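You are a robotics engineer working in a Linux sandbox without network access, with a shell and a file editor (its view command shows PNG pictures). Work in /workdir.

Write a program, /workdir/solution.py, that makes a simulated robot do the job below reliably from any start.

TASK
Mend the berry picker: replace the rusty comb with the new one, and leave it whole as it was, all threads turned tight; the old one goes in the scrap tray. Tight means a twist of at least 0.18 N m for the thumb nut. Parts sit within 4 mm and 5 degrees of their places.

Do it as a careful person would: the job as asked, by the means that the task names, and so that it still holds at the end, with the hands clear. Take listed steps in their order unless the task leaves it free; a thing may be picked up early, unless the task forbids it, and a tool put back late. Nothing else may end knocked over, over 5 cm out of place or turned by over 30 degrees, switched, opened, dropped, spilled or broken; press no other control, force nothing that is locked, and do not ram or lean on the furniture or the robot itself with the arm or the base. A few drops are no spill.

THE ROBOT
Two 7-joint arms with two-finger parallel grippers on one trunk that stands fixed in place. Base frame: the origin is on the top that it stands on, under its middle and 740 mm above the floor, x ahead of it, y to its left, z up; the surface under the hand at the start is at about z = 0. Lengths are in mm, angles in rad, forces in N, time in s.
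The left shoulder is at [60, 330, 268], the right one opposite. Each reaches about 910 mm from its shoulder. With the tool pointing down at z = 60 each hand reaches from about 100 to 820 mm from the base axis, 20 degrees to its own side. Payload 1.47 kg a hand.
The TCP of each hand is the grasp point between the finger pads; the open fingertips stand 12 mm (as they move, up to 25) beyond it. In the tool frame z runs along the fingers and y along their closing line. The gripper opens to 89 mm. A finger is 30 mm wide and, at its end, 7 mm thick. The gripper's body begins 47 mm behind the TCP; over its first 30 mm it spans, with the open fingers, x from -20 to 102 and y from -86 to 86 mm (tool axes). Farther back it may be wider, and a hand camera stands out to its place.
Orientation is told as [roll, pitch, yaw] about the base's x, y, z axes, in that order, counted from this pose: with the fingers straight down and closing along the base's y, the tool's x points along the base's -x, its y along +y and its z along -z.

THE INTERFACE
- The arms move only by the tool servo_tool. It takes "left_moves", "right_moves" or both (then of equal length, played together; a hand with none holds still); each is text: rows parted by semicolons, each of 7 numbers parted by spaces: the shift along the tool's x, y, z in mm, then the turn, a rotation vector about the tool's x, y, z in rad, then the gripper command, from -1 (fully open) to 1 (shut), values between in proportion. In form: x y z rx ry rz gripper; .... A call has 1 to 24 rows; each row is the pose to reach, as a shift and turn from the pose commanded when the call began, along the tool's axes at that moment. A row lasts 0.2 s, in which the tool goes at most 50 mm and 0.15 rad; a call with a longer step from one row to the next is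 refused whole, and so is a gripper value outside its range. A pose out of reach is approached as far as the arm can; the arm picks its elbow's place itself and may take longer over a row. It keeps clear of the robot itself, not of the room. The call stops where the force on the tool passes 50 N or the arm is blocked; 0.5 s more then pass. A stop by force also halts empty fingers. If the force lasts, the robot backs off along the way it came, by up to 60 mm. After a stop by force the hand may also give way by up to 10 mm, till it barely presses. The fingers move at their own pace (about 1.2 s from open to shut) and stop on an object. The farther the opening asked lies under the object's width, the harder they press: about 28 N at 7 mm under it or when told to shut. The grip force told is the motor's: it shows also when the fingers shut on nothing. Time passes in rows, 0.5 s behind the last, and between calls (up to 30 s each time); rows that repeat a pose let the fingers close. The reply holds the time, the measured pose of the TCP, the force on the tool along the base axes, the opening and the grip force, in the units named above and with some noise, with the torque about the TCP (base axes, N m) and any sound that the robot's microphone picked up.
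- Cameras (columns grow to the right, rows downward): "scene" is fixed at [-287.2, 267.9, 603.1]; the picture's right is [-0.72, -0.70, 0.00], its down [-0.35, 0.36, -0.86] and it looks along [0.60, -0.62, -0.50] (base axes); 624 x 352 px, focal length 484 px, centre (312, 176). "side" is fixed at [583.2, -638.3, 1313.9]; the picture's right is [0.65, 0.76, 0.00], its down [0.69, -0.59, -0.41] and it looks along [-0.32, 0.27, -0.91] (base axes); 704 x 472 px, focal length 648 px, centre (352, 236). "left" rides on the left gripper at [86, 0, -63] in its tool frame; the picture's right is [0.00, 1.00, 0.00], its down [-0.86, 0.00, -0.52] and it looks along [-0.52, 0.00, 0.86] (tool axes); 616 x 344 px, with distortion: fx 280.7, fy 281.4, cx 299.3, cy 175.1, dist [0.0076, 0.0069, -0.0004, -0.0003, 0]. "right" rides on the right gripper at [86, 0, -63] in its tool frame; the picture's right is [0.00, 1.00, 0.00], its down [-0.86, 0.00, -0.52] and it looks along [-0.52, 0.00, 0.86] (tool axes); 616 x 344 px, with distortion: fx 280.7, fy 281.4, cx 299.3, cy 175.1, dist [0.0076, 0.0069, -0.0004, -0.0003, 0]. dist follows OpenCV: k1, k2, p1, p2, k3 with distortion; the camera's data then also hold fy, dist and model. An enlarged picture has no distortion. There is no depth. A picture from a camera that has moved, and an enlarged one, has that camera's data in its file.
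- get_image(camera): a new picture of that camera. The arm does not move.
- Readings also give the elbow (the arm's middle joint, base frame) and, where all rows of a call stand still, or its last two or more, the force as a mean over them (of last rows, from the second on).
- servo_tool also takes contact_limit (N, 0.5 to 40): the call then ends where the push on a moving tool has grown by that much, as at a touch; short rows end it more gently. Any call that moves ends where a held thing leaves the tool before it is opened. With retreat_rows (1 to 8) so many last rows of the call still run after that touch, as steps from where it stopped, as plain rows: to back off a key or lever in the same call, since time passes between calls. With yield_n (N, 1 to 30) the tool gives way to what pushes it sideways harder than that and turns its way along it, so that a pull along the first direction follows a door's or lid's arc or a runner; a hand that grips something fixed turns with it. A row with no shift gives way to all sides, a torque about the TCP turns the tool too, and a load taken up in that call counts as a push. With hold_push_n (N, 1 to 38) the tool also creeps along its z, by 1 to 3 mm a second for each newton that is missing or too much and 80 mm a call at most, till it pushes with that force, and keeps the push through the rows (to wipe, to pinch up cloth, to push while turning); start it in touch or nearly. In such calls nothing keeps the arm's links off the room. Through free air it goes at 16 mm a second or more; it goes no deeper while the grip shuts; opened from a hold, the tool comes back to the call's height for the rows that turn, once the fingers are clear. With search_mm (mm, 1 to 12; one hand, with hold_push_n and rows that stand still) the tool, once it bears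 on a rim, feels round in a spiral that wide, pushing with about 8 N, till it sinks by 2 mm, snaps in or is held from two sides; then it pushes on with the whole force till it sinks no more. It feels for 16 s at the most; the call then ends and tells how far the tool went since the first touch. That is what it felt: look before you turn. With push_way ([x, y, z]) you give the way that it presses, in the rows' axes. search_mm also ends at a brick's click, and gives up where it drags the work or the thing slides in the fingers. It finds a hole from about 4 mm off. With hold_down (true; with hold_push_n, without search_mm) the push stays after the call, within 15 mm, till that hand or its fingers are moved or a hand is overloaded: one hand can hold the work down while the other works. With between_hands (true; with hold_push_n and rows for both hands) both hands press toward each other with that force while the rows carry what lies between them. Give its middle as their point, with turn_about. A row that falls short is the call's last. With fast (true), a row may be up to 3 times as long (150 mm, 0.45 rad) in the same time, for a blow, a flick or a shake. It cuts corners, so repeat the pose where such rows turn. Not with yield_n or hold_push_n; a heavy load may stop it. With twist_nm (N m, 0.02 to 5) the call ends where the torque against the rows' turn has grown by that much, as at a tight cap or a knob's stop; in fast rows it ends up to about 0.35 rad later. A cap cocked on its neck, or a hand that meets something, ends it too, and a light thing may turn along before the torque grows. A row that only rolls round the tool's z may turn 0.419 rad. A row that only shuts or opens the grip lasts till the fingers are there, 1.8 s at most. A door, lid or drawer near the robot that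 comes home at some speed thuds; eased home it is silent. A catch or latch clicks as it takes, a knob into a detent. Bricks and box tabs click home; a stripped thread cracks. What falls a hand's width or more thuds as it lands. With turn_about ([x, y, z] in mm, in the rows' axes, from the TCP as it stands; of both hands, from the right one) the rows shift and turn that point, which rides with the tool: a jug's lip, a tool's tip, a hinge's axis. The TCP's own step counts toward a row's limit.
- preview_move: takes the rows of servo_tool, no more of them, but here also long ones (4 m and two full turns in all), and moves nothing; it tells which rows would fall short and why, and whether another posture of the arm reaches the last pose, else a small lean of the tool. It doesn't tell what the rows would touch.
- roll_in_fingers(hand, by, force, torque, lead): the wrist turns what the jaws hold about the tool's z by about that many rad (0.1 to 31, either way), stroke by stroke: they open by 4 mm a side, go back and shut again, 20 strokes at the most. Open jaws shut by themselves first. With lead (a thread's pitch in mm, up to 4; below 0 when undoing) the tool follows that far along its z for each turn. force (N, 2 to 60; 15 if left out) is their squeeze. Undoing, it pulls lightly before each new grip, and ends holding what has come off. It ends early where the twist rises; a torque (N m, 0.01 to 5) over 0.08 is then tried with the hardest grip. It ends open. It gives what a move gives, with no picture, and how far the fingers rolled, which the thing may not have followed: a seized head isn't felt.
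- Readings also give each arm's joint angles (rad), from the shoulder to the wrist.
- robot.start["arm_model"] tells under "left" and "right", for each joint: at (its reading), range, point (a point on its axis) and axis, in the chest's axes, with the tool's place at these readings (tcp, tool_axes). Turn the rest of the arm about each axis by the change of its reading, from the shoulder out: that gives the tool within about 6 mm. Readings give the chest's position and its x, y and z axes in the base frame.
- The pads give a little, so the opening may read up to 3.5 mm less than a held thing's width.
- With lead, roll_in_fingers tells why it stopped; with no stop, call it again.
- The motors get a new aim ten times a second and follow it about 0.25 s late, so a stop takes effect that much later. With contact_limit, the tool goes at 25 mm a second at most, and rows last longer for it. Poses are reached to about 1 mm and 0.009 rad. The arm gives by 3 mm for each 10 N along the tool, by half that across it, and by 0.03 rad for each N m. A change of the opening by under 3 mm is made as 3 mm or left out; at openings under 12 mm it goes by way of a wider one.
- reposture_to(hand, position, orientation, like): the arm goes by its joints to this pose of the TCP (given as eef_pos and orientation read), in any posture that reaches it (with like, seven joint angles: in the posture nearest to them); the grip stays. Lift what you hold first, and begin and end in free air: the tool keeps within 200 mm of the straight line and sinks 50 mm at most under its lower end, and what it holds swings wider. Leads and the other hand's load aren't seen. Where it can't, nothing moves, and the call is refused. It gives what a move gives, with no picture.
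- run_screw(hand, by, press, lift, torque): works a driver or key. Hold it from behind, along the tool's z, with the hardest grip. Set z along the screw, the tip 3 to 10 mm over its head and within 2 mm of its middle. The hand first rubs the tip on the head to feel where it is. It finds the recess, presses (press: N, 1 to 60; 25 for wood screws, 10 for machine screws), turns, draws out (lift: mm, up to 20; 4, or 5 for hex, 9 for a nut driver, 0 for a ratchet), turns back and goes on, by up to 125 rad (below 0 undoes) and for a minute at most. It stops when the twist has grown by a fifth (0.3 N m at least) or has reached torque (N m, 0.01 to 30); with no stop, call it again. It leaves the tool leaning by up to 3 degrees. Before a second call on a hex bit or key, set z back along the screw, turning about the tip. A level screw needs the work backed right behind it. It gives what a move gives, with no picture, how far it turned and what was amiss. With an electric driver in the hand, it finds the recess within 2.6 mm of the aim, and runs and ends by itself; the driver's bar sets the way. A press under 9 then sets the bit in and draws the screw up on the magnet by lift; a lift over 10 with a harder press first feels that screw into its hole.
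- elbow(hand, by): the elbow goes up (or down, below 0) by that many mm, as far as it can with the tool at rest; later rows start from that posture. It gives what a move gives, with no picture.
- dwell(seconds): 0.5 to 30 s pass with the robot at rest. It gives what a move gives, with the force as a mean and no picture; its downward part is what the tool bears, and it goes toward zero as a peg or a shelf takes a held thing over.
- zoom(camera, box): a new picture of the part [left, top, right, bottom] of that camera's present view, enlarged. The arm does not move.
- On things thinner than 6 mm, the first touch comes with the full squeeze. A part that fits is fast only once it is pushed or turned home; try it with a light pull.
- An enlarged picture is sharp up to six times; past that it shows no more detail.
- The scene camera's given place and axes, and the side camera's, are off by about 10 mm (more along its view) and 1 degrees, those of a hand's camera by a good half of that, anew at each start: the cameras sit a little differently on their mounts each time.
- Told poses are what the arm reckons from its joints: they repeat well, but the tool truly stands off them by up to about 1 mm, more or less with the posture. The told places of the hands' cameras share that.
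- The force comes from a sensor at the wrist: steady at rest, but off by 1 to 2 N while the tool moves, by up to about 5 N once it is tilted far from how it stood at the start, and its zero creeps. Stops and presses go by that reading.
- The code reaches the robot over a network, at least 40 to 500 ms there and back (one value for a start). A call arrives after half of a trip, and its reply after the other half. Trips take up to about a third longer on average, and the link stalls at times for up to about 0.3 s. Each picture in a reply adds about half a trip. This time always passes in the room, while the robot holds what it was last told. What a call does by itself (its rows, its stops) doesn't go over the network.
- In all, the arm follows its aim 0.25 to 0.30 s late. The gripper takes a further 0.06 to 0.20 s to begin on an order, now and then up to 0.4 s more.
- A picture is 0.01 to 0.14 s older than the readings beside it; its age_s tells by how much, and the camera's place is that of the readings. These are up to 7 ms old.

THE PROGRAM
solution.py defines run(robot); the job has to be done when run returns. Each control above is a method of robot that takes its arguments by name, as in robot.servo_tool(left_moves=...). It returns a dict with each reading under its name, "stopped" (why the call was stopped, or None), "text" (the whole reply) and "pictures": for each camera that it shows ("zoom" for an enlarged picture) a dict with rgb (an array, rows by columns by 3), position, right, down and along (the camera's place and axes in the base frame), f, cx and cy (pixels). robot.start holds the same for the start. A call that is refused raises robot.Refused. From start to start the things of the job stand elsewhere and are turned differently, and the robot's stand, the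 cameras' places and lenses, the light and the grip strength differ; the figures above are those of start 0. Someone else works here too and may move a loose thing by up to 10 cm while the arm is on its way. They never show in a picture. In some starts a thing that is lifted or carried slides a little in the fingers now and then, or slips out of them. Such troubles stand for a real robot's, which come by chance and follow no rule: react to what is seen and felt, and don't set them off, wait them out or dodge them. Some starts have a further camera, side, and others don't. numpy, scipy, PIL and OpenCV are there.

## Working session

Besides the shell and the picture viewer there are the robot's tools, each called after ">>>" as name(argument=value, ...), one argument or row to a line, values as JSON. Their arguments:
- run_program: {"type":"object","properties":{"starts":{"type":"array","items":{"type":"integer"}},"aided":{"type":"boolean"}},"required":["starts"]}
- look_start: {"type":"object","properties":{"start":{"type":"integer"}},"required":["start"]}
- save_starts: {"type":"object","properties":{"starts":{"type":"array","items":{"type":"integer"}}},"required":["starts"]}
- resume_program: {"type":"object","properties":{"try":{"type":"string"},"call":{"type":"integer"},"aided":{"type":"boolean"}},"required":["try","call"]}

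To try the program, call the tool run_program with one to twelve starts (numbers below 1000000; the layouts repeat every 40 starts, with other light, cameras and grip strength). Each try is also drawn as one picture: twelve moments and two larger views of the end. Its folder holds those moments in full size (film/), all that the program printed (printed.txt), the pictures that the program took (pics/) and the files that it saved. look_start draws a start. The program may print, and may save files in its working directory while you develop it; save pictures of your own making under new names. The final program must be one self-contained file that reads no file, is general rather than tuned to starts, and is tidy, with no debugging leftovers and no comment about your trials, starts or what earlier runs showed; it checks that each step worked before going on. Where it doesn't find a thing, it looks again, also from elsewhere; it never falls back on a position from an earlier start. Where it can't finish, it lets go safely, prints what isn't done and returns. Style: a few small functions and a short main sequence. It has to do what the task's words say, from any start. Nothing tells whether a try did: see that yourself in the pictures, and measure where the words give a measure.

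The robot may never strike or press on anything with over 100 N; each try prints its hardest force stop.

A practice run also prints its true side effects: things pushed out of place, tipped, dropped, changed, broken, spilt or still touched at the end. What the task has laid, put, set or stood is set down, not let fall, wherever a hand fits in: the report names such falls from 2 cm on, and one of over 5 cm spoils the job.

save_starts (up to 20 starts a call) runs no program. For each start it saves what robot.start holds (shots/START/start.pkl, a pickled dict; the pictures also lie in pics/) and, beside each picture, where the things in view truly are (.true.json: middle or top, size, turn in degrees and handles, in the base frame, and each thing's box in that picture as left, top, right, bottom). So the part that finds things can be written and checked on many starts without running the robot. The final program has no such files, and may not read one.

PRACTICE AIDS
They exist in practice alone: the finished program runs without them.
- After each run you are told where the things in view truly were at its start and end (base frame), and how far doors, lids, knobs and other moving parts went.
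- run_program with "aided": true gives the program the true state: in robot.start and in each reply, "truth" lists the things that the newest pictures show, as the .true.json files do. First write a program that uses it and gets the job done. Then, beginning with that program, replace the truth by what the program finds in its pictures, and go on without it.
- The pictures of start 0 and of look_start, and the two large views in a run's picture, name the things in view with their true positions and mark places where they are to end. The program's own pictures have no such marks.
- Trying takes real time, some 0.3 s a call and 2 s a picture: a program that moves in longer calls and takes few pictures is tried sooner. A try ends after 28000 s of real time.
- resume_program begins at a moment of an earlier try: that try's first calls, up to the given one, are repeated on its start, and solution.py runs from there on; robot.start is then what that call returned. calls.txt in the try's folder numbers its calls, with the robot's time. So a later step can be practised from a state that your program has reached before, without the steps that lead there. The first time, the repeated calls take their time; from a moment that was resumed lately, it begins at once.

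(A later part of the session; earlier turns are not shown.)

```bash
cd /workdir && cat src/c_arm.py
```

```text
# ---------------------------------------------------------------- moving

class Arm:
    """One arm with its hand and camera; pos and rot are the pose that it was last told."""

    def __init__(self, robot, hand):
        self.robot, self.hand, self.side = robot, hand, 1 if hand == "left" else -1
        self.shoulder = np.array(robot.start["arm_model"][hand]["point"][0][:2])
        self.reply, self.grip, self.fix, self.ready = robot.start, -1.0, np.zeros(6), False
        self.held, self.offset, self.turn = None, None, None  # a part, its place in the tool's axes, the tool's yaw from its own
        self.askew = False
        self.pos, self.rot = self.measured()
        self.first = (self.pos, self.rot, robot.start["pictures"][hand])

    def read(self, name):
        return np.array(self.reply[f"{self.hand}_{name}"], float)

    def measured(self):
        return self.read("eef_pos"), Rotation.from_euler("xyz", self.read("orientation")) * DOWN

    @property
    def yaw(self):
        return (self.rot * DOWN).as_euler("xyz")[2]

    def rest(self):
        self.reply = self.robot.dwell(seconds=0.5)

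    def take_stock(self):
        """Comes to rest and counts on from the measured pose."""
        self.rest()
        self.pos, self.rot = self.measured()

    def polar(self, pos, yaw):
        """Reach, bearing and height from the shoulder, and the wrist's turn, whose stop is at 0."""
        dx, dy = pos[:2] - self.shoulder
        return np.array([np.hypot(dx, dy), np.arctan2(dy, dx), pos[2], (yaw - np.arctan2(dy, dx)) % TURN])

    def path(self, pos, yaw, pitch=0.0, roll=0.0, step=45):
        """Poses that lead to the goal by way of the lane and round the arm's base, and keep the wrist off its stop."""
        start, goal = self.polar(self.pos, self.yaw), self.polar(np.array(pos), yaw)
        points = np.linspace(self.pos, pos, 100)
        ramps = np.max([end[0] - 2 * np.maximum(abs(points[:, 1] - end[1]) - 20, 0) for end in points[[0, -1]]], 0)
        points[:, 0] = np.minimum(points[:, 0], np.maximum(ramps, LANE))
        reach, bearing, z, _ = np.array([self.polar(point, 0) for point in points]).T
        xy = self.shoulder + (np.maximum(reach, min(230, start[0], goal[0])) * heading(bearing)).T
        turns = np.linspace([start[3], *(self.rot * DOWN).as_euler("xyz")[1::-1]], [goal[3], pitch, roll], 100)
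        track = np.c_[xy, z, bearing + turns[:, 0], turns[:, 1:]]
        rows = np.r_[0, np.cumsum(np.linalg.norm(np.diff(track, axis=0) / np.repeat([step, 0.14], 3), axis=1))]
        marks = np.linspace(0, rows[-1], int(rows[-1]) + 2)[1:]
        return [(row[:3], attitude(*row[3:])) for row in np.array([np.interp(marks, rows, column) for column in track.T]).T]

    def moves(self, poses, grips=None):
        back = self.rot.inv()
        rows = [[*back.apply(pos - self.pos), *(back * rot).as_rotvec(), grip]
                for (pos, rot), grip in zip(poses, grips or itertools.repeat(self.grip))]
        return {self.hand + "_moves": "; ".join(" ".join(f"{value:.4f}" for value in row) for row in rows)}

    def run(self, poses, grips=None, **options):
        """Goes through the poses; tells whether it got to the last one."""
        for i in range(0, len(poses), 24):
            self.reply = self.robot.servo_tool(**self.moves(poses[i:i + 24], grips), **options)
            self.pos, self.rot = poses[i:i + 24][-1]
            pos, rot = self.measured()
            if self.reply["stopped"] or np.linalg.norm(pos - self.pos) > 7 or (rot * self.rot.inv()).magnitude() > 0.05:
                log('  stop', self.hand, brief(self))  #D
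                self.take_stock()
                return False
        return True

    def go(self, pos, yaw, pitch=0.0, roll=0.0):
        if not self.run(self.path(pos, yaw, pitch, roll, 30 if self.held else 45)):
            raise Trouble(f"the {self.hand} hand did not get to {np.round(pos)}")

    def go_exactly(self, pos, *angles):
        for _ in range(3):
            self.go(pos, *angles)
            self.take_stock()
            log('  exact', (self.pos - pos).round(2), (self.rot * attitude(*angles).inv()).as_rotvec().round(3))  #D
            if np.linalg.norm((self.pos - pos)[:2]) < 0.45 and (self.rot * attitude(*angles).inv()).magnitude() < 0.007:
                return

    def line(self, pos, step):
        count = int(np.linalg.norm(pos - self.pos) / step) + 1
        return [(point, self.rot) for point in np.linspace(self.pos, pos, count + 1)[1:]]

    def to_height(self, z):
        if not self.run(self.line(np.r_[self.pos[:2], z], 30)):
            raise Trouble(f"the {self.hand} hand did not get to a height of {z:.0f}")

    def feel_to(self, z, step, force=3.0):
        """Moves up or down until something resists; tells whether the way was free."""
        free = abs(z - self.pos[2]) < 0.1 or self.run(self.line(np.r_[self.pos[:2], z], step), contact_limit=force)
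        log('  feel', round(z, 1), free, brief(self))  #D
        return free

    def jaws(self, opening):
        self.grip = max(-1.0, 1 - opening / 44.4)
        self.run([(self.pos, self.rot)] * 2)

    def holding(self):
        return self.held is not None and self.grip > 0 and -3 < self.read("width") - self.held.width < 7

    def load(self):
        """The pose and level of the held part."""
        x, y, level = self.pos + self.rot.apply(self.offset)
        return np.array([x, y, self.yaw - self.turn]), level

    @property
    def travel(self):
        """The level at which the held part is carried."""
        return self.held.travel + SAG * self.askew

    def reaches(self, pos, yaw):
        """Whether the hand can get to this pose from above."""
        if not 0.25 < self.polar(pos, yaw)[3] < TURN - 0.25:
            return False
        poses = self.path([*pos[:2], CLEAR], yaw)[::-4][::-1] + [(pos, attitude(yaw))]
        text = self.robot.preview_move(**self.moves(poses))["text"]  #D
        if "fall short" in text: log('  preview', np.round(pos), round(yaw, 2), len(poses), text.replace('\n', ' | ')[:400])  #D
        return "fall short" not in text  #D
        return "fall short" not in self.robot.preview_move(**self.moves(poses))["text"]

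    def swing(self, pos, yaw, joints):
        self.reply = self.robot.reposture_to(hand=self.hand, position=pos, orientation=[0, 0, yaw], like=joints)
        self.pos, self.rot = self.measured()

    def park(self):
        """Swings out to the side, with the bulge of the shoulder turned away from the table."""
        self.to_height(420)
        self.run(self.line(np.array([350, 600 * self.side, 420]), 45))
        self.swing([315, 837 * self.side, 420], -1.07 * self.side, [1.55, -0.35, -2.6, 1.3, 0, 1.5, 1.0])
        self.ready = False

    def get_ready(self):
        """Takes a posture with the elbow up and the wrist in the middle of its range."""
        self.to_height(420)
        self.swing([350, 200 * self.side, 400], np.pi, [0.4, -0.5, 0, 2.0, 0, 1.5, 0.4])
        self.ready = True

    def look(self):
        self.take_stock()
        return View(self.robot.get_image(camera=self.hand)["pictures"][self.hand], self.fix)

    def look_out(self, x, y, z=380):
        """A wide view of the table, with the camera over this point if it can get there."""
        self.run(self.line(np.r_[self.pos[:2], max(self.pos[2], z - 80)], 30))
        self.grip = self.grip if self.held else -1.0
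        self.run(self.path([x - 63, y, z], np.pi, 0.3))
        return self.look()

    def look_at(self, points, window):
        """An enlarged view of each point."""
        self.take_stock()
        first_pos, first_rot, first_picture = self.first
        views = []
        for point in points:
            corners = point + (window + 6) * np.array([[1, 1, 0], [1, -1, 0], [-1, 1, 0], [-1, -1, 0]])
            pixels = View(first_picture, self.fix).pixels((first_rot * self.rot.inv()).apply(corners - self.pos) + first_pos)
            size = np.array(first_picture["rgb"].shape[1::-1])
            box = np.r_[np.clip(pixels.min(0), 0, size - 20), np.clip(pixels.max(0), 20, size)]
            views.append(View(self.robot.zoom(camera=self.hand, box=[int(v) for v in box])["pictures"]["zoom"], self.fix))
            keep(views[-1], point)  #D
        return views
```

```bash
cd /workdir && cat src/d_job.py
```

```text
# ---------------------------------------------------------------- finding

def lookouts(arm, part):
    """Wide views of the table, beginning near where the part was last seen."""
    near = -150 * arm.side if part.pose is None else part.pose[1]
    for x in (390, 320):
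        for y in sorted(arm.side * np.arange(-150, 601, 150), key=lambda y: abs(y - near)):
            yield arm.look_out(x, y)


def look_over(arm, part, pose):
    """A close view that has the part in its middle if it lies at this pose."""
    x, y, _ = shifted(pose, part.middle)
    return arm.look_out(x + 40, y, 290)


def is_twin(part, pose):
    """Whether what was taken for one nut is the other."""
    others = [seat_pose(nut) if nut.mounted else nut.pose for nut in NUTS if part in NUTS and nut is not part]
    return any(np.linalg.norm((pose - other)[:2]) < 22 for other in others)


def likenesses(view, part, levels, yaw=0.0):
    """The best few poses and levels at which a view shows something like the part; low ones near this yaw first."""
    keep(view, np.zeros(3))  #D
    found = [(score, pose, level) for level in levels
             for score, pose in likely_poses(view, replace(part, level=level)) if not is_twin(part, pose)]
    found.sort(key=lambda guess: guess[2] / 2000 + (not part.round) * abs(wrap(guess[1][2] - yaw)) / 50 - guess[0])
    log('  lookout', part.name, [(round(float(s), 2), p.round(2).tolist(), l) for s, p, l in found[:4]])  #D
    return [(pose, level) for score, pose, level in found[:4] if score > max(part.likeness, found[0][0] - 0.08)]


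def guesses(arm, part):
    """Poses and levels to try: where the part was last seen, then round about, then all over the table."""
    last_seen, tried = part.pose, []
    if last_seen is not None:
        yield last_seen, part.level
        view = look_over(arm, part, last_seen)
        for levels in (LEVELS[:1], LEVELS[1:]):
            yield from likenesses(view, part, levels, last_seen[2])
    for view in lookouts(arm, part):
        for pose, level in likenesses(view, part, LEVELS[:1]):
            if sum(np.linalg.norm(pose - earlier) < 20 for earlier in tried) < 2:
                tried.append(pose)
                yield pose, level


def make_out(arm, part):
    """Finds a part near where it fell by its colours alone, from right above; tells whether it is there."""
    for _ in range(2):
        found = likenesses(look_over(arm, part, part.pose), part, LEVELS, part.pose[2])
        near = [(pose, level) for pose, level in found if np.linalg.norm((pose - part.pose)[:2]) < 130]
        if not near:
            return False
        part.pose, part.level = near[0]
    return True


def sight(arm, part, window):
    """Measures the part's pose from where the hand is; gives the camera's place and the holes, or None."""
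    expected = part.rim_points()
    views = arm.look_at(expected, window)
    holes = holes_in(views, part, expected, window, least=0.35 if part.mounted else 0.45)
    if holes is None:
        return None
    part.pose = pose_between(holes, part.pose[2])
    return views[0].eye, holes


def close_in(arm, part, turn):
    """Comes down over a part in two looks, which also tell how high it lies; tells whether it is there."""
    sightings = []
    for lowest, above, window, doubt in ((CLEAR, 110, 14, 5), (0, 50, 9, 2.5)):
        z = max(lowest, part.level + part.grip[1] + above)
        arm.go([*grip_point(part, part.pose, 0)[:2], max(z, CLEAR + part.level / 2)], part.pose[2] + turn)
        free = arm.feel_to(z, 5, 5)
        if sightings and not free:
            part.missed += (arm.yaw,)
        sightings.append(free and sight(arm, part, window))
        if not sightings[-1]:
            arm.to_height(max(arm.pos[2], CLEAR))
            return False
        rise = rise_of(sightings)
        if part.level + rise < 7 * part.round:  # a single hole tells the height only roughly
            rise = -part.level
        log('  rise', part.name, part.level, rise)  #D
        if abs(rise) > doubt:
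            sightings = [(eye, raised(eye, holes, rise)) for eye, holes in sightings]
            part.pose, part.level = pose_between(sightings[-1][1], part.pose[2]), part.level + rise
    return True


def calibrate(arm, mark):
    """Looks at a pair of holes or studs from all sides, which shows how the camera truly sits."""
    pair, shots = mark.rim_points(), []
    for turn, z, back in ((2, 250, 0), (2, 180, 30), (1, 215, -10), (1, 280, 10), (0, 260, 60), (0, 175, 30)):
        yaw = mark.pose[2] + arm.side * turn * TURN / 4
        arm.run(arm.path([*(mark.pose[:2] + back * heading(yaw)), z], yaw))
        shots.append([view.picture for view in arm.look_at(pair, 26)])
    fix = max((arm.fix + [0, 0, depth, 0, 0, 0] for depth in (0, 10, -10, 20, -20, 30, -30)),
              key=lambda fix: len(sightings_in(shots, fix, mark, pair, 26, least=0.45)))
    for window in (26, 3):
        sightings = sightings_in(shots, fix, mark, pair, window)
        if len(sightings) < 4:
            return False
        fix, pair = camera_fix(sightings, np.c_[pair[:, :2], [mark.top] * 2])
    arm.fix, STUDS.pose = fix, pose_between(pair, 0)
    mark.pose = STUDS.pose
    return True


def sight_studs(arm, turn):
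    """Measures the studs anew, as the sole has play in its frame."""
    yaw = STUDS.pose[2] + turn
    for back, z, window in ((20, CLEAR, 5), (0, CLEAR + 30, 8), (50, CLEAR, 12)):
        arm.go([*(STUDS.pose[:2] + back * heading(yaw)), z], yaw)
        if sight(arm, STUDS, window):
            return
    raise Trouble("the studs are not to be seen")


def seat_pose(part):
    return shifted(STUDS.pose, 0, part.aside)


def on_studs(arm, part):
    """Whether the part is seen in line with its place on the picker."""
    seat = seat_pose(part)
    view = look_over(arm, part, seat)
    keep(view, np.r_[seat[:2], part.seat])  #D
    log('  on studs', part.name, [(round(float(s), 2), (p - seat).round(2).tolist()) for s, p in likely_poses(view, replace(part, level=part.seat))[:4]])  #D
    return any(score > 0.78 and np.linalg.norm(part.rim_points(pose) - part.rim_points(seat), axis=1).max() < 11
               for score, pose in likely_poses(view, replace(part, level=part.seat)))


def find_tray(arm):
    for view in lookouts(arm, TRAY):
        keep(view, np.zeros(3))  #D
        log('  lookout tray', [(round(float(s), 2), p.round(2).tolist()) for s, p in likely_poses(view, TRAY)[:1]])  #D
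        pose = best_pose([view], TRAY)
        if pose is not None:
            TRAY.pose = pose
            return
    raise Trouble("the scrap tray is not to be found")


class Table:
    """A map of the free table."""

    def __init__(self, views):
        free = np.max([view.plan(colours(view)["table"], GRID, 0) for view in views], 0) > 0.5
        free = ndimage.binary_opening(ndimage.median_filter(free, 3), iterations=3) & (GRID[..., 0] > 85)
        self.room = ndimage.distance_transform_edt(np.pad(free, 1))[1:-1, 1:-1] * CELL
        self.taken = []

    def free_at(self, point):
        return self.room[tuple(np.clip((point - GRID[0, 0]) / CELL, 0, np.array(GRID.shape[:2]) - 1).astype(int))]

    def room_at(self, point):
        """The free table round a point, short of the parts that now lie on it."""
        gaps = [np.linalg.norm(point - shifted(part.pose, part.middle)[:2]) - part.radius
                for part in (HOOD, HANDLE, *NUTS) if not part.mounted]
        return max(min([self.free_at(point), *gaps]), 0)

    def reserve(self, arm, part):
        """A pose for the part on free table, in easy reach and near the picker."""
        reach = np.linalg.norm(GRID - arm.shoulder, axis=2)
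        spare = np.min([self.room - part.room, reach - 260, 640 - reach]
                       + [np.linalg.norm(GRID - spot, axis=2) - radius - part.radius for spot, radius in self.taken], 0)
        merit = 100 * np.minimum(spare, 6) - np.linalg.norm(GRID - STUDS.pose[:2], axis=2)
        best = np.unravel_index(np.argmax(merit), merit.shape)
        if spare[best] < -15:
            raise Trouble(f"there is no room for the {part.name}")
        self.taken.append((GRID[best], part.radius))
        yaw = STUDS.pose[2] + arm.polar(np.r_[GRID[best], 0], 0)[1] - arm.polar(STUDS.pose, 0)[1]
        log('  spot', part.name, GRID[best], round(yaw, 2), spare[best].round())  #D
        return np.r_[GRID[best] - part.middle * heading(yaw), yaw]


# ---------------------------------------------------------------- taking

def grip_point(part, pose, level):
    return np.r_[pose[:2] + part.grip[0] * heading(pose[2]), level + part.grip[1]]


def way_to_hold(arm, table, part):
    """The turn and skew of the best grip in reach, or None. Jaws that come askew turn the part as they shut."""
    pos = grip_point(part, part.pose, part.level)
    if part.round and pos[0] > LANE + 130 and table.free_at(pos[:2]) < 10:
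        return None  # a dark spot on one of the things that stand at the far side
    turns = [STUDS.pose[2] + nut_turn(arm) - part.pose[2]] if part in NUTS and part.level > 40 else part.turns

    def cost(way):
        yaw = part.pose[2] + sum(way)
        camera, *sides = (table.room_at(shifted(np.r_[pos[:2], yaw], *to)[:2]) for to in ((-125, 0), (0, 65), (0, -65)))
        room = min(camera, 40) + 2 * min(*sides, 15)
        misses = sum(abs(wrap(yaw - missed)) < (0.7 if part.round else 0.12) for missed in part.missed)
        return 300 * abs(way[1]) - room + 5 * abs(arm.polar(pos, yaw)[3] - np.pi) + 100 * misses

    for turn, skew in sorted(itertools.product(turns, (0, 0.25, -0.25, 0.5, -0.5, 0.75, -0.75)), key=cost)[:14]:
        if arm.reaches(pos, part.pose[2] + turn + skew):
            log('  way', part.name, round(turn, 2), skew)  #D
            return turn, skew
    return None


def grasp(arm, part, turn, skew=0.0):
    """Comes down round the part and shuts the jaws on it."""
    pos, yaw = grip_point(part, part.pose, part.level), part.pose[2] + turn + skew
    arm.jaws(part.width + (8 if part.mounted and part in NUTS else 15) + 65 * abs(skew))
    arm.go([*pos[:2], arm.pos[2]], yaw)
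    arm.go_exactly(pos + [0, 0, 35 if part.mounted else 50], yaw)
    arm.feel_to(pos[2] - 14 * part.perched, 3)
    if arm.pos[2] > pos[2] + (3 if part.mounted else 9):
        part.missed += (yaw,)
        raise Trouble(f"something is in the way at the {part.name}")
    arm.jaws(0)
    log('  grasp', part.name, brief(arm))  #D
    arm.held, arm.turn, arm.askew = part, turn, False
    arm.offset = attitude(turn).inv().apply([-part.grip[0], 0, part.level - arm.pos[2]])
    if not arm.holding():
        raise Trouble(f"the jaws did not shut squarely on the {part.name}")


def check_hold(arm):
    """Measures, by its holes, how the part now sits in the fingers; if they are not found, it hangs askew."""
    part = arm.held
    arm.take_stock()
    part.pose, part.level = arm.load()
    expected = part.rim_points()
    views = arm.look_at(expected, 12)
    holes = holes_in(views, part, expected, 12, least=0.42)
    if not arm.holding():
        raise Trouble(f"the {part.name} has slipped out")
    arm.askew = holes is None and not any(score > 0.35 and np.linalg.norm(centre - point) < 2.5
                                          for view, point in zip(views, expected)
                                          for score, centre in rim_centres(view, point, part.rims, 3))
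    if arm.askew: log('  ASKEW', part.name)  #D
    if holes is not None:
        holes = raised(views[0].eye, holes, rise_of([(views[0].eye, holes)]))
        log('  in hand', part.name, arm.rot.inv().apply(holes - expected).round(2).tolist(), brief(arm))  #D
        arm.offset = arm.rot.inv().apply(holes.mean(0) - arm.pos) + [0, 0, part.top]
        arm.turn = wrap(arm.yaw - pose_between(holes, part.pose[2])[2])


def lift(arm):
    """Raises the held part to its travelling height."""
    arm.to_height(max(arm.travel + arm.offset[2], arm.pos[2]))
    arm.held.mounted = False
    check_hold(arm)
    if arm.travel + arm.offset[2] > arm.pos[2] + 2:
        arm.to_height(arm.travel + arm.offset[2])


def touch(arm, part, way):
    """Feels with shut fingers how high a part lies that rests on something."""
    arm.go([*grip_point(part, part.pose, 0)[:2], CLEAR + 25], part.pose[2] + sum(way))
    arm.jaws(0)
    arm.feel_to(part.crown + 20, 3, 2.5)
    part.level = max(arm.pos[2] - 25 - part.crown, 0)
    log('  touch', part.name, round(part.level, 1))  #D
    arm.to_height(arm.pos[2] + 25)
    return way


def home_in(arm, table, part):
    """Finds a loose part, on the table or on top of something, and hovers over it; gives the way to hold it."""
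    last_seen = part.pose
    for part.pose, part.level in guesses(arm, part):
        way = way_to_hold(arm, table, part)
        if way:
            arm.jaws(part.width + 20 + 55 * abs(way[1]))
            if close_in(arm, part, sum(way)) and not is_twin(part, part.pose):
                return touch(arm, part, way) if part.perched else way
            if part in NUTS and not part.perched and stand_up(arm, table, part):
                raise Trouble("the nut lay on its side")
    part.pose = last_seen
    way = last_seen is not None and make_out(arm, part) and way_to_hold(arm, table, part)
    if not way:
        raise (Trouble if part.mounted else OutOfReach)(f"the {part.name} is not within the {arm.hand} hand's reach")
    return touch(arm, part, way)


def back_away(arm, part):
    """Takes a part that lies at the foot of an arm out from under its overhang."""
    for base in arm.shoulder * [[1, 1], [1, -1]]:
        away = shifted(part.pose, part.middle)[:2] - base
        short = part.radius + 95 - np.linalg.norm(away)
        if short > 0:
            arm.to_height(arm.pos[2] + 15)
            arm.run(arm.line(arm.pos + np.r_[short * away / np.linalg.norm(away), 0], 15))


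def pick_up(arm, table, part):
    grasp(arm, part, *home_in(arm, table, part))
    if part.perched:
        draw_off(arm)
    else:
        back_away(arm, part)
        lift(arm)


def draw_off(arm):
    """Draws the held part up along the studs; if it sticks, it is left on them."""
    part = arm.held
    top = STUDS.top + 2 - part.hollow + arm.offset[2]
    if not any(arm.pos[2] > top or arm.feel_to(top, 4, 6) for _ in range(2)):
        lower(arm, part.seat)
        release(arm, seat_pose(part), part.seat)
        raise Trouble(f"the {part.name} did not come off the studs")
    lift(arm)


def turn_at_studs(arm, table, part):
    """The yaw of the tool, counted from the picker's, with which the part will be held there."""
    if part in NUTS:
        return nut_turn(arm)
    return (part.pose is not None and way_to_hold(arm, table, part) or part.turns)[0]


def lift_off(arm, table, part):
    part.pose, part.level = STUDS.pose, part.seat
    turn = turn_at_studs(arm, table, part)
    sight_studs(arm, turn)
    part.pose = STUDS.pose
    grasp(arm, part, turn)
    draw_off(arm)


# ---------------------------------------------------------------- putting
< truncated lines 333-391 >
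...comb.name} is not in the tray")


def carry_over(arm, pose):
    """Brings the held part over the studs; tells whether it still sits true in the fingers."""
    goal, yaw = tool_pose(arm, pose, arm.travel)
    if arm.held is NEW_COMB:  # its tines swing round in the lane, clear of the robot and the studs
        over = np.array([LANE, np.clip(arm.pos[1], goal[1] - 220, goal[1] + 220), arm.pos[2]])
        for wrist in (arm.polar(arm.pos, arm.yaw)[3], arm.polar(goal, yaw)[3]):
            arm.go(over, wrist + arm.polar(over, 0)[1])
    arm.go(goal, yaw)
    check_hold(arm)
    return not arm.askew


def thread_on(arm, pose):
    """Lowers the held part's holes over the studs' tips; tells whether they went in."""
    tips = STUDS.top - arm.held.hollow
    arm.go(*tool_pose(arm, pose, tips + 9))
    arm.go_exactly(*tool_pose(arm, pose, tips + 3))
    arm.feel_to(tips - 5.5 + arm.offset[2], 1.0, 2.5)
    if arm.holding() and arm.load()[1] > tips - 4:
        arm.run([(arm.pos, arm.rot)] * 2, hold_push_n=6, search_mm=4)
        log('  search', brief(arm))  #D
        arm.take_stock()
    return arm.holding() and arm.load()[1] < tips - 4


def mount(arm, table):
    """Puts the held part on the studs. A nut comes to rest on the first turn of the thread."""
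    part, pose = arm.held, seat_pose(arm.held)
    level = part.seat + THREAD * (part in NUTS)
    if part in NUTS:
        arm.turn = nut_turn(arm)
    over = lower(arm, level) if not arm.askew and carry_over(arm, pose) and thread_on(arm, pose) else np.inf
    log('  over', over)  #D
    if part in NUTS and over < -THREAD / 2:
        draw_off(arm)
        turn_over(arm, table)
        raise Trouble("the nut was upside down, so the thread did not take it")
    if over > 6:
        draw_off(arm)
        set_aside(arm, table)
        raise Trouble(f"the {part.name} did not go onto the studs")
    part.mounted = True
    release(arm, pose, level)


# ---------------------------------------------------------------- the nuts

def nut_turn(arm):
    """The tool's yaw, counted from the picker's, at which the fingers pass beside the handle."""
    return min((TURN / 4, -TURN / 4), key=lambda turn: abs(arm.polar(STUDS.pose, STUDS.pose[2] + turn)[3] - np.pi))


def take_hold(arm, nut, way):
    """Takes a nut on its stud, with the wrist at the start of a stroke that way (1 is up)."""
    nut.pose = seat_pose(nut)
    arm.jaws(nut.width + 8)
    if not close_in(arm, nut, nut_turn(arm)):
        raise Trouble("the nut is not on its stud")
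    grasp(arm, nut, nut_turn(arm) - way * STROKE / 2)
    arm.held = None


def spin(arm, nut, way, **options):
    """Three strokes that turn the nut up (1) or down (-1); tells whether nothing stopped them."""
    pos, rot, poses = arm.pos, arm.rot, []
    for _ in range(3):
        nut.level = np.clip(nut.level + way * LEAD * STROKE / TURN, nut.seat - 0.5, nut.seat + THREAD + 0.5)
        end = np.r_[pos[:2], nut.level + nut.grip[1]]
        turned = [Rotation.from_euler("z", way * (STROKE - 0.002) * k / 3) * rot for k in range(4)]
        poses += list(zip(np.linspace(pos, end, 4), turned)) + [(end, r) for r in turned[::-1]]
        pos = end
    arm.grip = 1 - (nut.width + 8) / 44.4
    free = arm.run(poses, ([1.0] * 4 + [arm.grip] * 4) * 3, **options)
    log('  spin', free, brief(arm))  #D
    return free


def free_lane(arm, table):
    """A pose from which the table is free toward the arm's own side, so that the hand can lean far over."""
    reach = np.linalg.norm(GRID - arm.shoulder, axis=2)
    room = np.min([table.room] + [np.linalg.norm(GRID - part.pose[:2], axis=2) - part.radius
                                  for part in (TRAY, *NUTS) if not part.mounted and part is not arm.held], 0)
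    lane = [np.roll(room, -arm.side * cells, axis=1) for cells in range(-30, 71, 10)]
    merit = np.min([*lane, reach - 250, 640 - reach], 0)
    log('  lane', GRID[np.unravel_index(np.argmax(merit), merit.shape)], merit.max())  #D
    return np.r_[GRID[np.unravel_index(np.argmax(merit), merit.shape)], arm.side * TURN / 4]


def tip_over(arm, nut, yaw, quarters):
    """Tips a nut by quarter turns: it is taken with the hand leaning one way, and let go leaning the other."""
    arm.jaws(nut.width + 20)
    for pitch, back, height, opening in ((TURN / 6, 0, 1.5, 0), (-TURN / 12, 6, 7, nut.width + 20)) * quarters:
        pos = np.r_[nut.pose[:2] + back * heading(yaw), height] - attitude(yaw, pitch).apply(FINGER_CORNER)
        arm.go_exactly(pos + [0, 0, 30], yaw, pitch)
        arm.feel_to(pos[2], 1.5)
        arm.jaws(opening)
        log('  tip', brief(arm))  #D
        arm.to_height(pos[2] + 30)
    arm.go([*pos[:2], CLEAR], yaw)


def turn_over(arm, table):
    """Sets the held nut down and turns it the other way up."""
    nut, lane = arm.held, free_lane(arm, table)
    if not (set_down(arm, lane - [0, 0, arm.turn], 0.0, 12) and close_in(arm, nut, arm.turn)):
        raise Trouble("the nut could not be set down to turn it over")
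    tip_over(arm, nut, lane[2], 2)


def stand_up(arm, table, nut):
    """Looks whether the nut lies on its side, and if so tips it onto a face; tells whether it did."""
    view = arm.look_out(*nut.pose[:2], CLEAR + 20)
    keep(view, np.r_[nut.pose[:2], 0])  #D
    pose = lying_pose(view, nut.pose)
    way = pose is not None and way_to_hold(arm, table, replace(nut, pose=pose, turns=(0.0, TURN / 2)))
    if not way:
        return False
    nut.pose = pose
    grasp(arm, nut, *way)
    lane = free_lane(arm, table)
    arm.to_height(CLEAR)
    arm.go([*lane[:2], CLEAR], lane[2])
    lower(arm, 0)
    release(arm, lane, 0.0)
    tip_over(arm, nut, lane[2], 1)
    return True


def comes_free(arm):
    """Pulls lightly at the nut; the hand stays up if it came along."""
    arm.jaws(0)
    arm.rest()
    z, before = arm.pos[2], arm.read("force")[2]
    arm.to_height(z + 2.5)
    arm.rest()
    log('  pull', before, brief(arm))  #D
    if before - arm.read("force")[2] < 2.5 and arm.feel_to(z + 12, 2):
        return True
    arm.to_height(z)
    return False


def unscrew(arm, nut):
    take_hold(arm, nut, 1)
    for _ in range(16):
        if not spin(arm, nut, 1):
            break
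        if nut.level > nut.seat + THREAD + 0.4 and comes_free(arm):
            arm.held = nut
            return lift(arm)
    raise Trouble("the nut does not come off")


def tighten(arm, nut):
    """Runs a nut down till it bears, then turns it with a twist well over the one asked for."""
    take_hold(arm, nut, -1)
    if all(spin(arm, nut, -1, twist_nm=0.12) for _ in range(15)) or nut.level > nut.seat + 2:
        raise Trouble("the nut did not come down on the handle")
    nut.level, firm = nut.seat, 0
    for _ in range(TRIES):
        arm.jaws(nut.width + 8)
        arm.go(grip_point(nut, nut.pose, nut.seat), nut.pose[2] + nut_turn(arm) + 0.4)
        arm.reply = arm.robot.roll_in_fingers(hand=arm.hand, by=0.8, force=30, torque=0.4, lead=LEAD)
        log('  roll', brief(arm))  #D
        firm += "rose to the torque" in arm.reply["text"]
        arm.take_stock()
        if firm == 2:
            arm.grip = 1 - arm.read("width") / 44.4
            return arm.to_height(CLEAR)
    raise Trouble("the nut did not get tight")


# ---------------------------------------------------------------- the whole picker

def hemmed_in(arms):
    """Whether the tines end so near an arm's base that a comb cannot be lifted past it."""
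    tips = STUDS.rim_points()[:, :2] - 100 * heading(STUDS.pose[2])
    return any(np.linalg.norm(tips - arm.shoulder, axis=1).min() < 110 for arm in arms)


def short_of(goal, pose, way):
    """How far a pose falls short of the goal along a heading."""
    return (goal - pose)[:2] @ heading(way)


def slide_into_frame(arm, pose):
    """Dips a corner of the sole into the frame, slides it up to both walls and lays it flat; tells whether it went in."""
    sideways, forward = pose[2] + TURN / 4, pose[2] + TURN / 2
    arm.go(*tool_pose(arm, shifted(pose, 16, -5), PICKER.travel, NOD, LEAN))
    for way, nod in ((sideways, NOD), (forward, 0.0)):
        lower(arm, 3)
        arm.to_height(arm.pos[2] + 3)
        for _ in range(2):
            push = short_of(pose, arm.load()[0], way) + 10
            arm.run(arm.line(arm.pos + np.r_[push * heading(way), 0], 1.5), contact_limit=3.5)
            log('  slide', arm.load(), brief(arm))  #D
            if short_of(pose, arm.load()[0], way) < 2:
                break
        arm.run(arm.path(*tool_pose(arm, arm.load()[0], arm.load()[1] - 3, nod)))
    return lower(arm, 0) < 4 and short_of(pose, arm.load()[0], forward) < 3


def turn_round(arm, table, picker):
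    """Lifts the picker out of its frame by the handle and puts it back the other way round."""
    turn, _ = home_in(arm, table, picker)
    start, level = picker.pose, picker.level
    if picker.spot is None:
        picker.spot = shifted(start, 2 * picker.middle) + [0, 0, TURN / 2]
    grasp(arm, picker, turn)
    arm.to_height(arm.pos[2] + 4)
    check_hold(arm)
    for back, rise in ((0, 9), (18, 9), (18, picker.travel)):
        arm.go(*tool_pose(arm, shifted(start, back), level + rise, NOD))
    seated = slide_into_frame(arm, picker.spot)
    release(arm, arm.load()[0], 0.0)
    home_in(arm, table, picker)
    log('  turned', seated, picker.pose, picker.spot, picker.level)  #D
    misses = np.linalg.norm(picker.rim_points() - picker.rim_points(picker.spot), axis=1)
    if not seated or picker.level or misses.max() > 6 or short_of(picker.spot, picker.pose, picker.spot[2] + TURN / 2) > 2.5:
        raise Trouble("the picker does not sit in its frame")
    STUDS.pose, picker.spot = picker.pose, None


# ---------------------------------------------------------------- the job

def take_off(arm, table, part):
    """Takes a part off the picker, or from where it fell."""
    if not part.mounted:
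        pick_up(arm, table, part)
    elif part in NUTS:
        unscrew(arm, part)
    else:
        lift_off(arm, table, part)


def remove(arm, table, part):
    if not arm.held:
        take_off(arm, table, part)
    set_aside(arm, table)


def scrap(arm, table, part):
    if part.mounted:
        find_tray(arm)
    elif not arm.held and make_out(arm, part) and in_tray(part) and not way_to_hold(arm, table, part):
        return  # it has slipped into the tray, at a place where the hand cannot get at it
    if not arm.held:
        take_off(arm, table, part)
    lay_in_tray(arm)


def fit(arm, table, part):
    """Fetches a part and puts it in its place on the picker."""
    if not (part.mounted or arm.held):
        sight_studs(arm, turn_at_studs(arm, table, part))
        pick_up(arm, table, part)
        part.spot = part.pose if part.spot is None else part.spot
    if arm.held:
        mount(arm, table)
    if part in NUTS:
        tighten(arm, part)


def recover(arm, table, part):
    """Sees what has become of a part after a mishap."""
    if arm.holding() and not part.mounted:
        return
    if arm.holding():
        lower(arm, 0)
    if arm.held:
        part.pose, part.level, arm.held = arm.load()[0], 0.0, None
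    arm.jaws(max(arm.read("width"), part.width + 9))
    arm.to_height(max(arm.pos[2], CLEAR + 30))
    if part is PICKER:
        return
    was_mounted, part.mounted = part.mounted, on_studs(arm, part)
    if part.mounted and part not in NUTS:
        part.pose = seat_pose(part)
        touch(arm, part, [turn_at_studs(arm, table, part)])
        part.mounted = part.level < part.seat + 5
    elif part.mounted and not (was_mounted and part.level):
        part.level = part.seat + THREAD


def persist(step, arm, other, table, part):
    """Repeats a step until it works or keeps failing in the same way; what one arm cannot get at is left to the other."""
    troubles = []
    while True:
        try:
            call_up(arm, other)
            if not (arm.fix.any() or calibrate(arm, STUDS)):
                raise Trouble(f"the {arm.hand} hand's camera does not find the studs")
            if troubles:
                recover(arm, table, part)
            return step(arm, table, part)
        except Trouble as trouble:
            log('  TROUBLE', trouble, brief(arm))  #D
            troubles.append(str(trouble))
            if len(troubles) == TRIES or troubles.count(str(trouble)) == 4:
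                raise
            if isinstance(trouble, OutOfReach):
                arm, other, part.spot = other, arm, None


def call_up(arm, other):
    """Parks the other arm and readies this one."""
    if not arm.ready:
        other.park()
        arm.get_ready()


def find_picker(arms):
    """Finds the picker; gives the arms, first the one that has it at the easier distance."""
    scout, other = sorted(arms, key=lambda arm: abs(arm.pos[1]))
    call_up(scout, other)
    for PICKER.pose, _ in guesses(scout, PICKER):
        arm, other = sorted(arms, key=lambda arm: abs(arm.polar(PICKER.pose, 0)[0] - 480))
        call_up(arm, other)
        if calibrate(arm, PICKER):
            return arm, other
        call_up(*sorted(arms, key=lambda arm: arm is not scout))
    raise Trouble("the picker is not to be found")


def survey(arm):
    """Notes where the new comb and the tray lie, and keeps room free for the parts that come off."""
    views = [arm.look_out(390, arm.side * y) for y in (-150, 50, 250)]
    table = Table(views)
    NEW_COMB.pose, TRAY.pose = best_pose(views, NEW_COMB), best_pose(views, TRAY)
    log('  survey', NEW_COMB.pose, TRAY.pose)  #D
    for part in (HOOD, HANDLE, *NUTS):
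        part.spot = table.reserve(arm, part)
    return table


def arms_for(step, arm, other):
    """The working arm and the idle one: they change places for a tray that is too far or too near for the first."""
    if step is scrap and (TRAY.pose is None or not 205 < arm.polar(TRAY.pose, 0)[0] < 700):
        return other, arm
    return arm, other


def let_go(arm):
    """Sets down what the hand holds right where it is, and lifts the hand clear."""
    if arm.holding():
        arm.feel_to(arm.offset[2] - 4, 2)
    arm.held = None
    arm.jaws(arm.read("width") + 9)
    arm.feel_to(max(arm.pos[2], 300), 5, 10)


def run(robot):
    arms = [Arm(robot, "left"), Arm(robot, "right")]
    steps = [(remove, part) for part in (*NUTS, HANDLE, HOOD)] + [(scrap, OLD_COMB)]
    steps += [(fit, part) for part in (NEW_COMB, HOOD, HANDLE, *NUTS)]
    try:
        arm, other = find_picker(arms)
        table = survey(arm)
        if hemmed_in(arms):
            steps = [(turn_round, PICKER), *steps, (turn_round, PICKER)]
        while steps:
            step, part = steps[0]
            persist(step, *arms_for(step, arm, other), table, part)
            steps.pop(0)
        print("The picker is mended.")
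    except (Trouble, robot.Refused) as trouble:
        print(f"Stopped: {trouble}. Not done:", ", ".join(f"{step.__name__} ({part.name})" for step, part in steps))
    for arm in arms:
        let_go(arm)
```

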